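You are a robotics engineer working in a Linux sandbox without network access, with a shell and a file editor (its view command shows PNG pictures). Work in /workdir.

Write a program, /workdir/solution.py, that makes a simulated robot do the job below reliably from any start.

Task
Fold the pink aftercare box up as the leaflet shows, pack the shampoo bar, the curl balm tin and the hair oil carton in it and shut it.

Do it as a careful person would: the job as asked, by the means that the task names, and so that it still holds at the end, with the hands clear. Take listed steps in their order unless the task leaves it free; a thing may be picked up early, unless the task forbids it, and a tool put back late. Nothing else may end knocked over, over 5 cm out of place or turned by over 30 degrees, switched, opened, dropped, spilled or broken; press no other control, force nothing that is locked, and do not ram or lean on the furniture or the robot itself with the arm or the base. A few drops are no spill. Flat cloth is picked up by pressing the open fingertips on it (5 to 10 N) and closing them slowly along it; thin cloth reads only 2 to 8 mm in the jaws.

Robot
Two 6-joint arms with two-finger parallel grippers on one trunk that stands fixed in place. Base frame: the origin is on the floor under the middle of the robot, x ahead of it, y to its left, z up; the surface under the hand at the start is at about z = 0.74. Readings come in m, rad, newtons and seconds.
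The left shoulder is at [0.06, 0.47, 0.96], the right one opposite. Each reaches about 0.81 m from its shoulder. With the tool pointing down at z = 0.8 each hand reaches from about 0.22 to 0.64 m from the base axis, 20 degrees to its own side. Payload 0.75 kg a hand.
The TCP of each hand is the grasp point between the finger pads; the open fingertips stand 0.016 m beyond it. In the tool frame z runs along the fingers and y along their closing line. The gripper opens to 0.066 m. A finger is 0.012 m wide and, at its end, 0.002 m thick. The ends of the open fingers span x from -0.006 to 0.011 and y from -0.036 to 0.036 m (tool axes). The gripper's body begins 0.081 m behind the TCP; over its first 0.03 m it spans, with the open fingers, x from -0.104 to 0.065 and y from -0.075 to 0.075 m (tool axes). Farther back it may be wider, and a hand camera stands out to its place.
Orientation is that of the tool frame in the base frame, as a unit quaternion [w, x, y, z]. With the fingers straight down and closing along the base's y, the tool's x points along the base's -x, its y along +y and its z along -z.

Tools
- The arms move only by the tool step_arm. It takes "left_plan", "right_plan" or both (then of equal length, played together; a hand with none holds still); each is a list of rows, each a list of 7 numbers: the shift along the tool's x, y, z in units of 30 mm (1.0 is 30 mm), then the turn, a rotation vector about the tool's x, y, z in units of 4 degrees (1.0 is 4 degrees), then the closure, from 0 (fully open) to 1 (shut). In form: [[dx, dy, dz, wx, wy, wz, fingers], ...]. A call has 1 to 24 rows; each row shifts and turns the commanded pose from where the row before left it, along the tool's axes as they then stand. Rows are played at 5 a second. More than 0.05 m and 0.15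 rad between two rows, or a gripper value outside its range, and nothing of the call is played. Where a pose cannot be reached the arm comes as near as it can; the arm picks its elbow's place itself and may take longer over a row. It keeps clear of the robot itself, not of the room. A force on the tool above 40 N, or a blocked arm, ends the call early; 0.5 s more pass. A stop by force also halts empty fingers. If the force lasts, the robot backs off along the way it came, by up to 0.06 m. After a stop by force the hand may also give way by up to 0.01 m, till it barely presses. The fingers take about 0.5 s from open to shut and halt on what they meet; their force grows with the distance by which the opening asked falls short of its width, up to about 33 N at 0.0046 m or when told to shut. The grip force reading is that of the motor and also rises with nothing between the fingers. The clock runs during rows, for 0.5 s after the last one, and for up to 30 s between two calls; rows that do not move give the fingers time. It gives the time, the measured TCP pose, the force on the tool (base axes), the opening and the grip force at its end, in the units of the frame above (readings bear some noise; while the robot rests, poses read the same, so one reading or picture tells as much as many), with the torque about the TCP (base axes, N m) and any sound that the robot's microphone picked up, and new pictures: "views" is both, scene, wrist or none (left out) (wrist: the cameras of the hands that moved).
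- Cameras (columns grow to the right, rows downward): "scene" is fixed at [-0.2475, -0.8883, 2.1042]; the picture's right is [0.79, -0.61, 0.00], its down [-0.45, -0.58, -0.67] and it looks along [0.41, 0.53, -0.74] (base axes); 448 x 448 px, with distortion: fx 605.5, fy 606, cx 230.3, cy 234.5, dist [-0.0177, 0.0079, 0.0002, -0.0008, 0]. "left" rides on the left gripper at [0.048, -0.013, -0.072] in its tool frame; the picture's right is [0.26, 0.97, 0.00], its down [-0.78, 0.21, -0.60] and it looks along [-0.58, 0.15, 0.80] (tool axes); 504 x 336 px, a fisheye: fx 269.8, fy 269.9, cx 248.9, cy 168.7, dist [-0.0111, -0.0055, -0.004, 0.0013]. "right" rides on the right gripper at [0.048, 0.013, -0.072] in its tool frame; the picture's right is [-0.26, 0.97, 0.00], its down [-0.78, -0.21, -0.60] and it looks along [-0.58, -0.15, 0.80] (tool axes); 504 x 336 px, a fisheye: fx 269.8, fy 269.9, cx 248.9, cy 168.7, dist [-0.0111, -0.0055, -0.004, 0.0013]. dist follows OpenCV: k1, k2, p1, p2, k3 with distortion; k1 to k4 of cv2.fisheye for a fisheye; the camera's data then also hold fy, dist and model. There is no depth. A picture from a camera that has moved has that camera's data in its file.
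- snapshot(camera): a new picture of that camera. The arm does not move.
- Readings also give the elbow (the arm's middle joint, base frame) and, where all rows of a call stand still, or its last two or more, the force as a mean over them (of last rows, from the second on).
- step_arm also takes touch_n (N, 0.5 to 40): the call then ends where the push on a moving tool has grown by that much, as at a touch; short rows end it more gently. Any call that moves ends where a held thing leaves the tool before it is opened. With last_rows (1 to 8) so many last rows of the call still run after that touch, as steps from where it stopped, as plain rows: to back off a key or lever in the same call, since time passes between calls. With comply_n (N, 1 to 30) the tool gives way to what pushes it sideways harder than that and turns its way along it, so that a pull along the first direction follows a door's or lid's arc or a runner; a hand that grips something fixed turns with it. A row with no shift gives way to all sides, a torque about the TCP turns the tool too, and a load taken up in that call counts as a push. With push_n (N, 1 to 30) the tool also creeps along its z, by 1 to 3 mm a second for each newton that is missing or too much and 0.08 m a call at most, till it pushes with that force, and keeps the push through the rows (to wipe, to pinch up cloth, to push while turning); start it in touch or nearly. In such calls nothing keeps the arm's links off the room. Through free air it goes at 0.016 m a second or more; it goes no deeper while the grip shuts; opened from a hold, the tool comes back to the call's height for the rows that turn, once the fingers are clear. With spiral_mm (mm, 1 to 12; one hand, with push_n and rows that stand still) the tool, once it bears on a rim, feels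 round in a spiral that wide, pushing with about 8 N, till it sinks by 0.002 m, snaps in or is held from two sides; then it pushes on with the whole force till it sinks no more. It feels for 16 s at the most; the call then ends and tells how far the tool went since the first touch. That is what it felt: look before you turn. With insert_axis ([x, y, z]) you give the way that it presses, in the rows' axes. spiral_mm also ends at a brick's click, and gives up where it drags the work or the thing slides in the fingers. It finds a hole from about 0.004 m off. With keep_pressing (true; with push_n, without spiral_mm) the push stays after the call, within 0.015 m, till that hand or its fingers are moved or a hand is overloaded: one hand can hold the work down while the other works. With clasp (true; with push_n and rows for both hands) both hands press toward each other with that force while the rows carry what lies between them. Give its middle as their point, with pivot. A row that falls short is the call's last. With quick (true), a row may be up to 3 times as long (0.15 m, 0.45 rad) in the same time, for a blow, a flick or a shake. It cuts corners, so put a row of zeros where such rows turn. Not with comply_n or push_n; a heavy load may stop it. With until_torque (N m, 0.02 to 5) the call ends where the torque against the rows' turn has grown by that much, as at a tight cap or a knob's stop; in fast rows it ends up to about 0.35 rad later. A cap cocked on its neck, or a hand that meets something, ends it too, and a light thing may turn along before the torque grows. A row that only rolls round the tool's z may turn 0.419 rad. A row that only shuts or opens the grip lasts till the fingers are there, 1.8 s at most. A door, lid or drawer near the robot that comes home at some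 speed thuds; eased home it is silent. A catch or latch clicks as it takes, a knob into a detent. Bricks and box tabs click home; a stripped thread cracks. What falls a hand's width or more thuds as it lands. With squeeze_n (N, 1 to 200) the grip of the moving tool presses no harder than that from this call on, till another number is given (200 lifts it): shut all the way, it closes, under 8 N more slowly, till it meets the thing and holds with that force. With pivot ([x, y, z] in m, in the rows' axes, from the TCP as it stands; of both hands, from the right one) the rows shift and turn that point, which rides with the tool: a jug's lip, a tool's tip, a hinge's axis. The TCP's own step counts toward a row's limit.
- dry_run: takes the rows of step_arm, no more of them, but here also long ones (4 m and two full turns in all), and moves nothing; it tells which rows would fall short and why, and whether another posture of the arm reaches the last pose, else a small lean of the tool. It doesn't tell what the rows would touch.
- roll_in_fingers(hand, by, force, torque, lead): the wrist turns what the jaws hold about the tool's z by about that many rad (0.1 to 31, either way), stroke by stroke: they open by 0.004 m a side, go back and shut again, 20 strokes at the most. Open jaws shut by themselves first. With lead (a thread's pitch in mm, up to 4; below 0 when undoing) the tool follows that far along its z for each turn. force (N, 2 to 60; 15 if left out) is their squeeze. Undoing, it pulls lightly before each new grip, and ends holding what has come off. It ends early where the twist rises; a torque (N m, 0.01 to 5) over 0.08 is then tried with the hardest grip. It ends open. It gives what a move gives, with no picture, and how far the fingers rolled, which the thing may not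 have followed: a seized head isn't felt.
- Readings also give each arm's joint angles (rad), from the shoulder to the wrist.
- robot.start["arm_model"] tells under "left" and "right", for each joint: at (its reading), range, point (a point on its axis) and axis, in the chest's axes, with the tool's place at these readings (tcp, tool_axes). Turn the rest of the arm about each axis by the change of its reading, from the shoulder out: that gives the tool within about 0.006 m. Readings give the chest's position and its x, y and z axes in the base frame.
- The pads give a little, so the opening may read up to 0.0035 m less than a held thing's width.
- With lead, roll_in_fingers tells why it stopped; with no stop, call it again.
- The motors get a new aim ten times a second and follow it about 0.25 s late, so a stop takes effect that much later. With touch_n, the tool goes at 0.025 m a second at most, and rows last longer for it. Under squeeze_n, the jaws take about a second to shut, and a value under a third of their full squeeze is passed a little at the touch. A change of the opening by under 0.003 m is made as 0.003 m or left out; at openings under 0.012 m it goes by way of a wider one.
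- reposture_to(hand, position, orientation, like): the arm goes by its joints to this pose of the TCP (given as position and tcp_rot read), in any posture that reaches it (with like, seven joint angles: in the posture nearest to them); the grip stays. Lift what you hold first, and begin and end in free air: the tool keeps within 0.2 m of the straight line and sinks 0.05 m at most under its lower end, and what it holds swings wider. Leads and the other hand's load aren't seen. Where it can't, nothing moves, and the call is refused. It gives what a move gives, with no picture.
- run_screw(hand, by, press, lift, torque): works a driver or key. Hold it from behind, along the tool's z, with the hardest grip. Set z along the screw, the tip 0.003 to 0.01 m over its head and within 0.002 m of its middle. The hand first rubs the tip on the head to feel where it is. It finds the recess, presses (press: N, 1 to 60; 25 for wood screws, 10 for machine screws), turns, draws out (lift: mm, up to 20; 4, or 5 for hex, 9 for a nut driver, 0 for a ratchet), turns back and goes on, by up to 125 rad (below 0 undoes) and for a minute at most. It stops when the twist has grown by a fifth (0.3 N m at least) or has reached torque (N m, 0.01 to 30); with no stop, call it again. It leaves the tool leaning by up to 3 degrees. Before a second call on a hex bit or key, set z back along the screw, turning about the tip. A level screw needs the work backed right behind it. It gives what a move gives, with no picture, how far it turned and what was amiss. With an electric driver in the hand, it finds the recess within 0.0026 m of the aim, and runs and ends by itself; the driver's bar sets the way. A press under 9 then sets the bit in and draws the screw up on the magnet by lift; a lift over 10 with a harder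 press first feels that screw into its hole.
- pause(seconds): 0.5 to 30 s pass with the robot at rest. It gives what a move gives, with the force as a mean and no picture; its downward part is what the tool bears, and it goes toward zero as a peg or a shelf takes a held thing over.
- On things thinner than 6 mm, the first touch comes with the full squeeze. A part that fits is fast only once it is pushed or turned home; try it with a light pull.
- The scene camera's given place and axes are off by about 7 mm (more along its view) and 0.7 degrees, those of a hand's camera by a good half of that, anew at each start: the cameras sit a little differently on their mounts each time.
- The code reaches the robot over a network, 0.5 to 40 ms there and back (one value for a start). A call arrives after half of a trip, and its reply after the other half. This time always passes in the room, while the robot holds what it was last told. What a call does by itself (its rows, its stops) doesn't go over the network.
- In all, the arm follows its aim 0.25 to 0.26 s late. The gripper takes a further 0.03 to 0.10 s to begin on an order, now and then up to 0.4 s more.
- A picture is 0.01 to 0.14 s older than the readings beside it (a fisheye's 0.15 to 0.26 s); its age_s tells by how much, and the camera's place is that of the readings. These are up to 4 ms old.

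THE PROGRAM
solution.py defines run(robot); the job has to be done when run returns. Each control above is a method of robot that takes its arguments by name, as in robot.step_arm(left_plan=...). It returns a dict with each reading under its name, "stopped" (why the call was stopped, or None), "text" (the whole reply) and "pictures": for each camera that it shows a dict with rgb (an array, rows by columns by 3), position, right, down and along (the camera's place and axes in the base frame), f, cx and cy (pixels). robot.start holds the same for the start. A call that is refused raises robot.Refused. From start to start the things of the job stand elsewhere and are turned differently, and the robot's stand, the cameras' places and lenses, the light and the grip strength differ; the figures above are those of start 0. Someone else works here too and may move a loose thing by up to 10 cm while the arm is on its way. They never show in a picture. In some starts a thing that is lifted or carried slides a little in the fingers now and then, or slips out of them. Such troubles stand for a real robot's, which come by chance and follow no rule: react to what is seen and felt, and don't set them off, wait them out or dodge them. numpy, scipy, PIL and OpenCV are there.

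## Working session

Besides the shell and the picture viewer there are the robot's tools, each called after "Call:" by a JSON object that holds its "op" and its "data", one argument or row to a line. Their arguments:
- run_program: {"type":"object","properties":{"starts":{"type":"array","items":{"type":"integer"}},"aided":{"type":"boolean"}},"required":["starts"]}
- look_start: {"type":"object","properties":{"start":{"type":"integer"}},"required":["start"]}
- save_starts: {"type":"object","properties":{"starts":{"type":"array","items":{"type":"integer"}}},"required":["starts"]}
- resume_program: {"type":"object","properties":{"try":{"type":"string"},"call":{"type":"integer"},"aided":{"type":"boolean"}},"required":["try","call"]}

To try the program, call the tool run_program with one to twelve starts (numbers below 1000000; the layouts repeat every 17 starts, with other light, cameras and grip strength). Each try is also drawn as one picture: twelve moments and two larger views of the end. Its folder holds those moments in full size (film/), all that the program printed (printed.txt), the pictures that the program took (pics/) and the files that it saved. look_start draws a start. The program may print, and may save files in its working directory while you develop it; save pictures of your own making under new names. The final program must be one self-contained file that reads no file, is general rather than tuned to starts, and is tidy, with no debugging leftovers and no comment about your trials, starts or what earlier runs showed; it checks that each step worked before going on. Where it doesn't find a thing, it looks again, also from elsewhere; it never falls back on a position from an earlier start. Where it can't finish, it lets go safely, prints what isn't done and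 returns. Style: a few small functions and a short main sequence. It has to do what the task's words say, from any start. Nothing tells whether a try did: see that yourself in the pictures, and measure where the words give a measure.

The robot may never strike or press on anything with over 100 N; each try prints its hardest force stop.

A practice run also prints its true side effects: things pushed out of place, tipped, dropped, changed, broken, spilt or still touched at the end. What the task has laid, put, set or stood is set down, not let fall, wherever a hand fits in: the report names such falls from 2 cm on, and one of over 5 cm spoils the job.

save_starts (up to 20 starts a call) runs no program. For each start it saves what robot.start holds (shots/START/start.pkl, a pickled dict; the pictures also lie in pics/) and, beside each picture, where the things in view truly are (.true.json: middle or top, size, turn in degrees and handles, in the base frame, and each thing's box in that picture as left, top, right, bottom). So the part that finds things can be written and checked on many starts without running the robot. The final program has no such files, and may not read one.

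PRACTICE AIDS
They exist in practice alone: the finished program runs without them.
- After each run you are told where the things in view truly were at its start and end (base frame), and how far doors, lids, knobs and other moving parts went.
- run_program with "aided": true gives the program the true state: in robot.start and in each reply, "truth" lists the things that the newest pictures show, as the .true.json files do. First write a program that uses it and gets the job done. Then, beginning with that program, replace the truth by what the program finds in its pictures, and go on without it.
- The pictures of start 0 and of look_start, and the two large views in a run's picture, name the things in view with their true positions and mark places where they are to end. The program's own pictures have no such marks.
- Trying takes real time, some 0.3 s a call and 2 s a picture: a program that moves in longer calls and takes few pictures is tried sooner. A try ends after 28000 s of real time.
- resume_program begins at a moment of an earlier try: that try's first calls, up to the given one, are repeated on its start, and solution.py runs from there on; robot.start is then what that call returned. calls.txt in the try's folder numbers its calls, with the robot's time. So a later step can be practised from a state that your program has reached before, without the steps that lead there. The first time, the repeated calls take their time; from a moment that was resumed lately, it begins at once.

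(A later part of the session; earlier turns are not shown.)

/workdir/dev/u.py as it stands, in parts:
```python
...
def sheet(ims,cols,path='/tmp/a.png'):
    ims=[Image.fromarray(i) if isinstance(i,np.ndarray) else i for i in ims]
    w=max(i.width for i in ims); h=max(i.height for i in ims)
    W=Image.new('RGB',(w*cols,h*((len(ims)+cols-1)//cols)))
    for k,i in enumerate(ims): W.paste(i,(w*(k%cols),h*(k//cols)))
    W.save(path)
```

```bash
cd /workdir/dev
cat u.py flatfit.py bundle.py errm.py fing2.py; ls ../runs/003_start7 ../runs/003_start1; ls ../runs
```

```text
import json, numpy as np, cv2, glob, os, pickle
from PIL import Image
from scipy.spatial.transform import Rotation as Rot
np.set_printoptions(precision=4,suppress=True,linewidth=200)
def load(path):
    p=json.load(open(path[:-4]+'.json'))
    p={k:(np.array(v) if isinstance(v,list) else v) for k,v in p.items()}
    p['rgb']=np.array(Image.open(path).convert('RGB'))
    return p
def camR(p):
    R=np.c_[p['right'],p['down'],p['along']]; U,_,V=np.linalg.svd(R); return U@V
def projc(p,c):
    c=np.asarray(c,float); k=p['dist']
    if p['model']=='fisheye':
        r=np.hypot(c[...,0],c[...,1])+1e-12; t=np.arctan2(r,c[...,2]); t2=t*t
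        s=t*(1+t2*(k[0]+t2*(k[1]+t2*(k[2]+t2*k[3]))))/r
        x,y=c[...,0]*s,c[...,1]*s
    else:
        x,y=c[...,0]/c[...,2],c[...,1]/c[...,2]; r2=x*x+y*y; s=1+r2*(k[0]+r2*(k[1]+r2*k[4]))
        x,y=x*s+2*k[2]*x*y+k[3]*(r2+2*x*x), y*s+k[2]*(r2+2*y*y)+2*k[3]*x*y
    return np.stack([p['f']*x+p['cx'],p['fy']*y+p['cy']],-1)
def proj(p,X): return projc(p,(np.asarray(X)-p['position'])@camR(p))
def rz(a): return Rot.from_euler('z',a,degrees=True).as_matrix()
def ry(a): return Rot.from_euler('y',a,degrees=True).as_matrix()
def rx(a): return Rot.from_euler('x',a,degrees=True).as_matrix()
def truth(s):
    th={}
    for c in ['scene','left','right']:
        for t in json.load(open(f'/workdir/shots/{s}/pics/000_{c}.true.json'))['things']: th[t['name'].replace('pink aftercare ','')]=t
    return th
def rectify(p,c,yaw,xr,yr,res,z=0.743):
    xs=np.arange(xr[1],xr[0],-res); ys=np.arange(yr[1],yr[0],-res)
    X,Y=np.meshgrid(xs,ys,indexing='ij')
    P=np.stack([X,Y,0*X],-1)@rz(yaw).T+[c[0],c[1],z]
    uv=proj(p,P).astype(np.float32)
    return cv2.remap(p['rgb'],uv[...,0],uv[...,1],cv2.INTER_CUBIC)
def sheet(ims,cols,path='/tmp/a.png'):
    ims=[Image.fromarray(i) if isinstance(i,np.ndarray) else i for i in ims]
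    w=max(i.width for i in ims); h=max(i.height for i in ims)
    W=Image.new('RGB',(w*cols,h*((len(ims)+cols-1)//cols)))
    for k,i in enumerate(ims): W.paste(i,(w*(k%cols),h*(k//cols)))
    W.save(path)
from u import *
from scipy.optimize import least_squares
# half outline (x>=0), counter-clockwise, mm
HALF=np.array([(0,-177),(27,-177),(28,-181),(61,-181),(62,-177),(76,-177),(76,-133),(80,-133),(80,-76),(84,-76),(84,-133),(118,-133),(129,-115),(129,-73),(131,-73),(131,73),(129,73),(129,110),(118,128),(84,128),(84,76),(80,76),(80,126),(77,126),(77,130),(92,136),(105,151),(116,177),(116,247),(77,262),(77,269),(70,269),(60,309),(0,309)],float)
def outline(H): return np.r_[H,H[::-1][1:-1]*[-1,1]]
def samples(H,step=3):
    O=outline(H); P=[];N=[];I=[]
    for i in range(len(O)):
        a,b=O[i],O[(i+1)%len(O)]; L=np.linalg.norm(b-a)
        if L<10: continue
        d=(b-a)/L
        for t in np.arange(3,L-2,step): P.append(a+d*t); N.append([d[1],-d[0]]); I.append((i,t/L))
    return np.array(P)/1000,np.array(N),np.array(I)
def feat(rgb):
    f=rgb.astype(np.float32); return f[...,0],f[...,0]-f[...,1]
def samp(im,uv): return cv2.remap(im,uv[...,0].astype(np.float32),uv[...,1].astype(np.float32),cv2.INTER_LINEAR,borderMode=cv2.BORDER_REPLICATE)
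def fit(p,R,t,H=HALF,ranges=(30,20,12,6,3,3)):
    # R,t: camera in box frame (z=0 table)
    P,N,I=samples(H); red,pk=feat(p['rgb'])
    dark=cv2.dilate(cv2.morphologyEx((red<50).astype(np.uint8),cv2.MORPH_OPEN,np.ones((5,5))),np.ones((7,7))).astype(np.float32)
    for rg in ranges:
        facing=((t[:2]-P)*N).sum(1)>0
        X=np.c_[P,np.where(facing,0,.003)]
        uv=projc(p,(X-t)@R); tg=projc(p,(X+np.c_[-N[:,1],N[:,0],0*N[:,0]]*1e-4-t)@R)-uv
        n=np.c_[-tg[:,1],tg[:,0]]; n/=np.linalg.norm(n,axis=1)[:,None]
        o=projc(p,(X+np.c_[N,0*N[:,0]]*1e-4-t)@R)-uv; n*=np.sign((o*n).sum(1))[:,None]
        s=np.arange(-rg-2,rg+2.1,.5); G=uv[:,None]+s[None,:,None]*n[:,None]
        v=samp(red,G); k=samp(pk,G); dk=samp(dark,G)
        g=(v[:,:-4]-v[:,4:])*(k[:,:-4]>15)*(dk[:,2:-2]<.1); j=g[:,1:-1].argmax(1)+1; r=np.arange(len(j))
        a,b,c=g[r,j-1],g[r,j],g[r,j+1]; off=s[j+2]+.5*np.clip(.5*(a-c)/np.minimum(a-2*b+c,-1e-6),-1,1)
        ok=(b>30)&(uv[:,0]>3)&(uv[:,0]<500)&(uv[:,1]>3)&(uv[:,1]<332)&(samp(dark,uv[:,None])[:,0]<.1)
        m=uv+off[:,None]*n
        def res(x): return ((projc(p,(X[ok]-t-x[:3])@(Rot.from_rotvec(x[3:]).as_matrix()@R))-m[ok])*n[ok]).sum(1)
        so=least_squares(res,np.zeros(6),loss='cauchy',f_scale=max(.5,rg/6),x_scale=[.2]*3+[1]*3)
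        t=t+so.x[:3]; R=Rot.from_rotvec(so.x[3:]).as_matrix()@R
    return R,t,np.median(np.abs(so.fun)),ok.sum()
def rect(p,R,t,res=.0005,z=.003):
    xs=np.arange(.15,-.15,-res); ys=np.arange(.33,-.2,-res); X,Y=np.meshgrid(xs,ys,indexing='ij')
    uv=projc(p,(np.stack([X,Y,0*X+z],-1)-t)@R).astype(np.float32)
    return cv2.remap(p['rgb'],uv[...,0],uv[...,1],cv2.INTER_CUBIC)
def boxpose(s):
    th=truth(s); c=np.array(th['box']['centre']); A=[];B=[]
    loc={'box lid':(0,.1971),'box inner wall':(0,-.1567),'box back wall':(0,.1012),'box front wall':(0,-.1013),'box left side':(-.1063,0),'box right side':(.1063,0),'box':(0,0),'box left back ear':(-.106,.1005),'box right back ear':(.106,.1005),'box left front ear':(-.106,-.1028),'box right front ear':(.106,-.1028)}
    for k,v in loc.items():
        if k in th: A.append(v);B.append(th[k]['centre'][:2])
    A=np.array(A);B=np.array(B); a=A-A.mean(0);b=B-B.mean(0)
    yaw=np.degrees(np.arctan2((a[:,0]*b[:,1]-a[:,1]*b[:,0]).sum(),(a*b).sum())); 
    return rz(yaw),np.r_[B.mean(0)-rz(yaw)[:2,:2]@A.mean(0),.74]
if __name__=='__main__':
    out={}
    for s in (7,1):
        L=pickle.load(open(f'../runs/003_start{s}/log.pkl','rb')); Rb,tb=boxpose(s); out[s]=[]; ims=[]
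        for h,pc,Rc,g,r in L:
            if not r.get('pictures') or g>0: continue
            p=r['pictures'][h]; R0=camR(p); t0=p['position']
            R,t,e,n=fit(p,Rb.T@R0,Rb.T@(t0-tb))
            Rw=Rb@R; tw=Rb@t+tb; dR=Rw@R0.T; tcp=np.array(r[h+'_position'])
            print(s,h[0],tcp.round(2),'dtcp',(1000*(dR@(tcp-t0)+tw-tcp)).round(1),'drot',np.degrees(Rot.from_matrix(dR).as_rotvec()).round(1),round(e,2),n)
            out[s].append((h,r,Rw,tw,e)); ims.append(rect(p,R,t))
        A=np.array(ims).astype(np.float32); A[A[...,0]<50]=np.nan
        M=np.nan_to_num(np.nanmedian(A,0)).astype(np.uint8); Image.fromarray(M).save(f'/tmp/flat{s}.png')
    pickle.dump(out,open('/tmp/cal.pkl','wb'))
from flatfit import *
from scipy.sparse import lil_matrix
cal=pickle.load(open('/tmp/cal.pkl','rb'))
# free edges: each its own line (two end offsets along normal)
E=[((0,-177),(26,-177)),((29,-181),(59,-181)),((62,-177),(75,-177)),((75,-177),(77,-133)),((84,-133),(117,-133)),((117,-133),(128,-115)),((128.5,-115),(128.5,-74)),((131,-73),(131,73)),((128.5,74),(128.5,110)),((128.5,110),(118,128)),((118,128),(84,128)),((84,128),(84,74)),((80.5,76),(80.5,124)),((84,-74),(84,-132)),((80.5,-125),(80.5,-76)),((77,130),(92,136)),((92,136),(105,151)),((105,151),(117,175)),((117,177),(117,246)),((117,246),(77,260)),((70,268),(60,309)),((60,309),(0,309)),((61,-68.3),(26.5,-68.3)),((26.5,-72.7),(61,-72.7)),]
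E=np.array(E,float)/1000
E[-2:]=E[-2:,::-1]; E[-2:]=E[-2:,::-1]
CRE=np.array([((-70,76.5),(70,76.5)),((-70,-76.5),(70,-76.5)),((-70,125.7),(70,125.7)),((81.5,-65),(81.5,65)),((-81.5,-65),(-81.5,65)),((77,135),(77,255)),((-77,135),(-77,255)),((-60,268.6),(60,268.6))])/1000
views=[]
for s in cal:
    Rb,tb=boxpose(s)
    for h,r,Rw,tw,e in cal[s]: views.append([r['pictures'][h],Rb.T@Rw,Rb.T@(tw-tb),2*(s==1)+(h=='right')])
off=np.zeros((len(E),2)); glob_=np.zeros(4*4+1)
D=E[:,1]-E[:,0]; Ln=np.linalg.norm(D,axis=1); Nn=np.c_[D[:,1],-D[:,0]]/Ln[:,None]
Nn[-2]=[0,-1];Nn[-1]=[0,1]
S=np.array([(i,t/Ln[i],m) for i in range(len(E)) for t in np.arange(.003,Ln[i]-.002,.003) for m in (1,-1)])
def pts(off,S,t,th):
    i=S[:,0].astype(int); a=S[:,1:2]; P=E[i,0]+a*D[i]+Nn[i]*(off[i,0:1]*(1-a)+off[i,1:2]*a); m=np.c_[S[:,2],np.ones(len(S))]
    P=P*m;N=Nn[i]*m; facing=((t[:2]-P)*N).sum(1)>0
    return np.c_[P,np.where(facing,.003-th,.003)],N
CP=np.array([np.r_[a+(b-a)*t,.003] for a,b in CRE for t in np.linspace(0,1,12)]); CN=np.array([[(b-a)[1],-(b-a)[0]]/np.linalg.norm(b-a) for a,b in CRE for t in range(12)])
def cam(p,g,k):
    q=dict(p); q['f']=p['f']*(1+g[4*k]); q['fy']=p['fy']*(1+g[4*k]); q['cx']=p['cx']+g[4*k+1]*100; q['cy']=p['cy']+g[4*k+2]*100; return q
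def normal(p,X,N,R,t):
    uv=projc(p,(X-t)@R); tg=projc(p,(X+np.c_[-N[:,1],N[:,0],0*N[:,0]]*1e-4-t)@R)-uv
    n=np.c_[-tg[:,1],tg[:,0]]; n/=np.linalg.norm(n,axis=1)[:,None]
    o=projc(p,(X+np.c_[N,0*N[:,0]]*1e-4-t)@R)-uv; return uv,n*np.sign((o*n).sum(1))[:,None]
for it,rg in enumerate((5,4,3,2)):
    M=[]
    for p,R,t,k in views:
        q=cam(p,glob_,k); red,pk=feat(p['rgb'])
        dark=cv2.dilate(cv2.morphologyEx((red<50).astype(np.uint8),cv2.MORPH_OPEN,np.ones((5,5))),np.ones((9,9))).astype(np.float32)
        X,N=pts(off,S,t,.003+glob_[-1]); uv,n=normal(q,X,N,R,t)
        s=np.arange(-rg-2,rg+2.1,.5); G=uv[:,None]+s[None,:,None]*n[:,None]; v=samp(red,G)
        g=(v[:,:-4]-v[:,4:]); j=g[:,1:-1].argmax(1)+1; r=np.arange(len(j)); a,b,c=g[r,j-1],g[r,j],g[r,j+1]; o=s[j+2]+.5*np.clip(.5*(a-c)/np.minimum(a-2*b+c,-1e-6),-1,1)
        ins=lambda uv:(uv[:,0]>5)&(uv[:,0]<498)&(uv[:,1]>5)&(uv[:,1]<330)&(samp(dark,uv[:,None])[:,0]<.1)
        ok=(b>40)&ins(uv)
        uc,nc=normal(q,CP,CN,R,t); w=np.linspace(-.006,.006,25); gr=cv2.GaussianBlur(p['rgb'][...,1].astype(np.float32),(0,0),1)
        v=sum(samp(gr,projc(q,(CP[:,None]+np.c_[CN,0*CN[:,0]][:,None]*w[None,:,None]+np.c_[-CN[:,1],CN[:,0],0*CN[:,0]][:,None]*d-t)@R)) for d in (-.003,0,.003))/3
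        v=v-np.linspace(v[:,0],v[:,-1],25).T; dd=np.maximum(-v-(-v).max(1,keepdims=True)*.5,0); oc=(dd*w).sum(1)/(dd.sum(1)+1e-9)
        okc=ins(uc)&((-v).max(1)>8)&((-v).max(1)<50); mc=projc(q,(CP+np.c_[CN,0*oc]*oc[:,None]-t)@R)
        M.append((S[ok],(uv+o[:,None]*n)[ok],n[ok],CP[okc],mc[okc],nc[okc]))
    nv=len(views); n0=off.size+len(glob_)
    def res(x,parts=False):
        o=x[:off.size].reshape(-1,2); g=x[off.size:n0]; out=[]
        for i,((p,R,t,k),(s,m,n,C,mc,nc)) in enumerate(zip(views,M)):
            d=x[n0+6*i:n0+6*i+6]; R2=Rot.from_rotvec(d[3:]).as_matrix()@R; q=cam(p,g,k)
            out.append(np.r_[((projc(q,(pts(o,s,t,.003+g[-1])[0]-t-d[:3])@R2)-m)*n).sum(1)+g[4*k+3]*100, .7*((projc(q,(C-t-d[:3])@R2)-mc)*nc).sum(1), d*10])
        return out if parts else np.concatenate(out+[x[:n0]*30])
    x0=np.r_[off.ravel(),glob_,np.zeros(6*nv)]; ln=[len(a) for a in res(x0,True)]; sp=lil_matrix((sum(ln)+n0,len(x0))); sp[:,:n0]=1; c=np.r_[0,np.cumsum(ln)]
    for i in range(nv): sp[c[i]:c[i+1],n0+6*i:n0+6*i+6]=1
    x=x0
    from scipy.optimize._numdiff import approx_derivative,group_columns
    for _ in range(4):
        f=res(x); Jm=approx_derivative(res,x,'2-point',abs_step=1e-6,f0=f,sparsity=sp).toarray(); w=1/(1+(f/.6)**2)
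        x=x-np.linalg.solve(Jm.T@(Jm*w[:,None]),Jm.T@(w*f))
    off=x[:off.size].reshape(-1,2); glob_=x[off.size:n0]
    for i,v in enumerate(views): d=x[n0+6*i:n0+6*i+6]; v[1]=Rot.from_rotvec(d[3:]).as_matrix()@v[1]; v[2]=v[2]+d[:3]
    print(np.median(np.abs(res(x))),glob_)
for i in range(len(E)): print(((E[i]+Nn[i]*off[i][:,None])*1000).round(1).tolist())
k=0
for s in cal:
    Rb,tb=boxpose(s)
    for j,(h,r,Rw,tw,e) in enumerate(cal[s]):
        cal[s][j]=(h,r,Rb@views[k][1],Rb@views[k][2]+tb,e); k+=1
pickle.dump(cal,open('/tmp/cal2.pkl','wb'))
from kin import *
from scipy.optimize import least_squares
cal=pickle.load(open('/tmp/cal2.pkl','rb'))
for s in cal:
  for H in ('left','right'):
    k=Kin(H); D=[]
    for h,r,Rw,tw,e in cal[s]:
        if h!=H: continue
        q=np.array(r[h+'_joint angles'])[J]; p=r['pictures'][h]; qq=r[h+'_tcp_rot']; Rt=Rot.from_quat([*qq[1:],qq[0]]).as_matrix(); pt=np.array(r[h+'_position'])
        D.append((q,pt,Rt,Rt.T@camR(p),Rt.T@(p['position']-pt),Rw,tw))
    def res(x,w=.1):
        o=[]
        for q,pt,Rt,Rc,tc,Rw,tw in D:
            p0,R0=k.fk(q); p1,R1=k.fk(q+x[:6]); p=pt+p1-p0+x[12:15]; R=R1@R0.T@Rt
            Rc2=rotv(x[9:12])@Rc; tc2=tc+x[6:9]
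            Rtrue=Rw@Rc2.T; ptrue=tw-Rtrue@tc2
            o.append(np.r_[ptrue-p,w*Rot.from_matrix(Rtrue@R.T).as_rotvec()])
        return np.array(o)
    so=least_squares(lambda x:np.r_[res(x).ravel(),x[:6]*.02,x[6:9]*.5,x[9:12]*.2,x[12:]*.1],np.zeros(15),loss='soft_l1',f_scale=.002)
    x=so.x; print(s,H,'joint',np.degrees(x[:6]).round(1),'cam',(x[6:9]*1e3).round(1),np.degrees(x[9:12]).round(1),'base',(x[12:]*1e3).round(1))
    for d,o in zip(D,res(x,1)): print('   ',d[0].round(1),(o[:3]*1e3).round(1),np.degrees(o[3:]).round(1))
from kin import *
from flatfit import samp
from scipy.optimize import least_squares
cal=pickle.load(open('/tmp/cal2.pkl','rb'))
def fixlens(p,h):
    p=dict(p); p['f']*=1.005;p['fy']*=1.005;p['cx']+=.4;p['cy']+=1.25 if h=='left' else 2.2; return p
def toolpose(r,h):
    qq=r[h+'_tcp_rot']; return np.array(r[h+'_position']),Rot.from_quat([*qq[1:],qq[0]]).as_matrix()
X0={(7,'left'):[1,.4,-.2,-4,1.7,1.7,4.4,2.7,.4,-.1,-.1,-.1,3.7,-3,0],(7,'right'):[.8,-.1,.4,-3.3,1.1,-1.5,-3.5,1.9,1.4,0,0,-.1,4,6.3,-3.5],(1,'left'):[-.7,0,.1,1.6,-1.1,-.8,-2.8,-.1,.5,-.4,-.2,0,-3.8,1,.5],(1,'right'):[-.6,-.8,1.1,2.5,-.1,-1.9,-6,-2.8,2.2,-.1,-.1,0,5.7,-1.4,-3.5]}
U=np.array([np.pi/180]*6+[1e-3]*3+[np.pi/180]*3+[1e-3]*3)
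keys=list(X0); X=np.array([X0[k] for k in keys])*U
HE={k:[] for k in keys}; FP={k:[] for k in keys}
for s,H in keys:
    for h,r,Rw,tw,e in cal[s]:
        if h==H:
            p=r['pictures'][h]; pt,Rt=toolpose(r,h); HE[s,h].append((np.array(r[h+'_joint angles'])[J],pt,Rt,Rt.T@camR(p),Rt.T@(p['position']-pt),Rw,tw))
    L=pickle.load(open(f'../runs/003_start{s}/log.pkl','rb'))
    for i in ((1,2,3,4,7) if H=='left' else (21,22,25)):
        r=L[i][4]; FP[s,H].append((fixlens(r['pictures'][H],H),r[H+'_width']))
# lines for the +y finger relative to its inner face; (start,end)
LN=np.array([[(-1.5,0,13),(-8,1,-20)],[(1,0,15),(8,0,15)],[(10,1,13),(20,8,-20)]],float)/1e3
LN0=LN.copy(); SG=np.array([[(3,1,.01),(5,5,.01)],[(.01,1,2),(.01,1,2)],[(3,2,.01),(5,5,.01)]])/1e3
OUT=np.array([(-1,0,0),(0,0,1),(1,0,0)],float)
T=np.linspace(.05,.95,10)[:,None]
def linepts(LN,w):
    P=np.concatenate([a+(b-a)*T for a,b in LN])+[0,w/2,0]; return np.r_[P,P*[1,-1,1]]
def camin(k,x):
    d=HE[k][0]; return rotv(x[9:12])@d[3],d[4]+x[6:9]
K={h:Kin(h) for h in ('left','right')}
for rg in (10,8,6,4,3,2):
    M={}
    for k,x in zip(keys,X):
        Rc,tc=camin(k,x); M[k]=[]
        for p,w in FP[k]:
            P=linepts(LN,w); D=np.repeat(LN[:,1]-LN[:,0],10,0); D=np.r_[D,D*[1,-1,1]]; O=np.tile(np.repeat(OUT,10,0),(2,1))
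            uv=projc(p,(P-tc)@Rc); tg=projc(p,(P+D*1e-3-tc)@Rc)-uv; n=np.c_[-tg[:,1],tg[:,0]]; n/=np.linalg.norm(n,axis=1)[:,None]
            n*=np.sign(((projc(p,(P+O*1e-4-tc)@Rc)-uv)*n).sum(1))[:,None]
            s=np.arange(-rg-2,rg+2.1,.5); v=samp(p['rgb'][...,0].astype(np.float32),uv[:,None]+s[None,:,None]*n[:,None])
            g=(v[:,4:]-v[:,:-4])*(v[:,:-4]<90); j=g[:,1:-1].argmax(1)+1; r=np.arange(len(j)); a,b,c=g[r,j-1],g[r,j],g[r,j+1]; o=s[j+2]+.5*np.clip(.5*(a-c)/np.minimum(a-2*b+c,-1e-6),-1,1)
            M[k].append((uv+o[:,None]*n,n,b>30))
    def res(z,show=False):
        ln=z[:18].reshape(3,2,3); out=[((ln-LN0)/SG).ravel(),(ln[1,0,1:]-ln[1,1,1:])/1e-4]
        for k,x in zip(keys,z[18:].reshape(4,15)):
            Rc,tc=camin(k,x); kin=K[k[1]]
            for (p,w),(m,n,ok) in zip(FP[k],M[k]):
                e=((projc(p,(linepts(ln,w)-tc)@Rc)-m)*n).sum(1)*ok; out.append(e*1.)
                if show: print(k,w,ok.sum(),np.abs(e).reshape(6,10).mean(1).round(2))
            for q,pt,Rt,_,_,Rw,tw in HE[k]:
                p0,R0=kin.fk(q); p1,R1=kin.fk(q+x[:6]); Rtrue=Rw@Rc.T
                out.append(np.r_[(tw-Rtrue@tc-(pt+p1-p0+x[12:15]))/.0004,Rot.from_matrix(Rtrue@(R1@R0.T@Rt).T).as_rotvec()/.0025])
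            out.append(x/np.array([.04]*6+[.004]*3+[.005]*3+[.005]*3))
        return np.concatenate(out)
    z=np.r_[LN.ravel(),X.ravel()]
    for _ in range(2):
        f=res(z); Jm=np.array([(res(z+1e-6*e)-f)/1e-6 for e in np.eye(len(z))]).T; w=1/(1+(f/1.5)**2); z=z-np.linalg.solve(Jm.T@(Jm*w[:,None]),Jm.T@(w*f))
    LN=z[:18].reshape(3,2,3); X=z[18:].reshape(4,15)
res(z,True); print((LN*1e3).round(2).tolist())
for k,x in zip(keys,X): print(k,(x/U).round(2).tolist())
print(HE[keys[0]][0][3:5],HE[keys[1]][0][3:5])

ims=[]
for k,x in zip(keys,X):
    Rc,tc=camin(k,x)
    for p,w in FP[k][:1]:
        im=cv2.resize(p['rgb'],None,fx=3,fy=3,interpolation=cv2.INTER_CUBIC)
        for u,v in projc(p,(linepts(LN,w)-tc)@Rc): cv2.circle(im,(int(u*3+1.5),int(v*3+1.5)),2,(0,255,0),-1)
        ims.append(im[220:800,250:1250])
sheet(ims,2)
../runs/003_start1:
calls.txt
film
film.png
log.pkl
pics
printed.txt
solution.py

../runs/003_start7:
calls.txt
film
film.png
log.pkl
pics
printed.txt
solution.py
002_start0
003_start1
003_start7
004_start7
005_start7
006_start12
006_start7
007_start7
008_start7
009_start7
010_start7
011_start7
012_start7
013_start7
014_start7
015_start7
016_start7
017_start7
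018_start7
019_start7
020_start7
021_start7
022_start7
023_start7
024_start7
025_start7
026_start7
027_start7
028_start7
029_start7
030_start7
031_start7
032_start7
033_start7
034_start7
035_start7
036_start7
037_start7
038_start7
039_start7
040_start7
041_start7
042_start7
043_start7
044_start7
045_start7
046_start7
047_start7
048_start7
049_start7
050_start7
051_start7
052_start7
053_start7
054_start7
055_start7
056_start7
057_start7
058_start7
```

```bash
cd /workdir/dev; python3 - <<'E'
from u import *
ims=[Image.open(f'/workdir/shots/{n}/pics/000_scene.png').resize((336,336)) for n in range(17)]
sheet(ims,6)
ims=[Image.open(f'/workdir/shots/{n}/pics/000_{c}.png').rotate(180).resize((252,168)) for n in range(17) for c in('left','right')]
sheet(ims,8,'/tmp/b.png')
E
ls ../shots
```

```text
0
1
10
11
12
13
14
15
16
2
3
4
5
6
7
8
9
```

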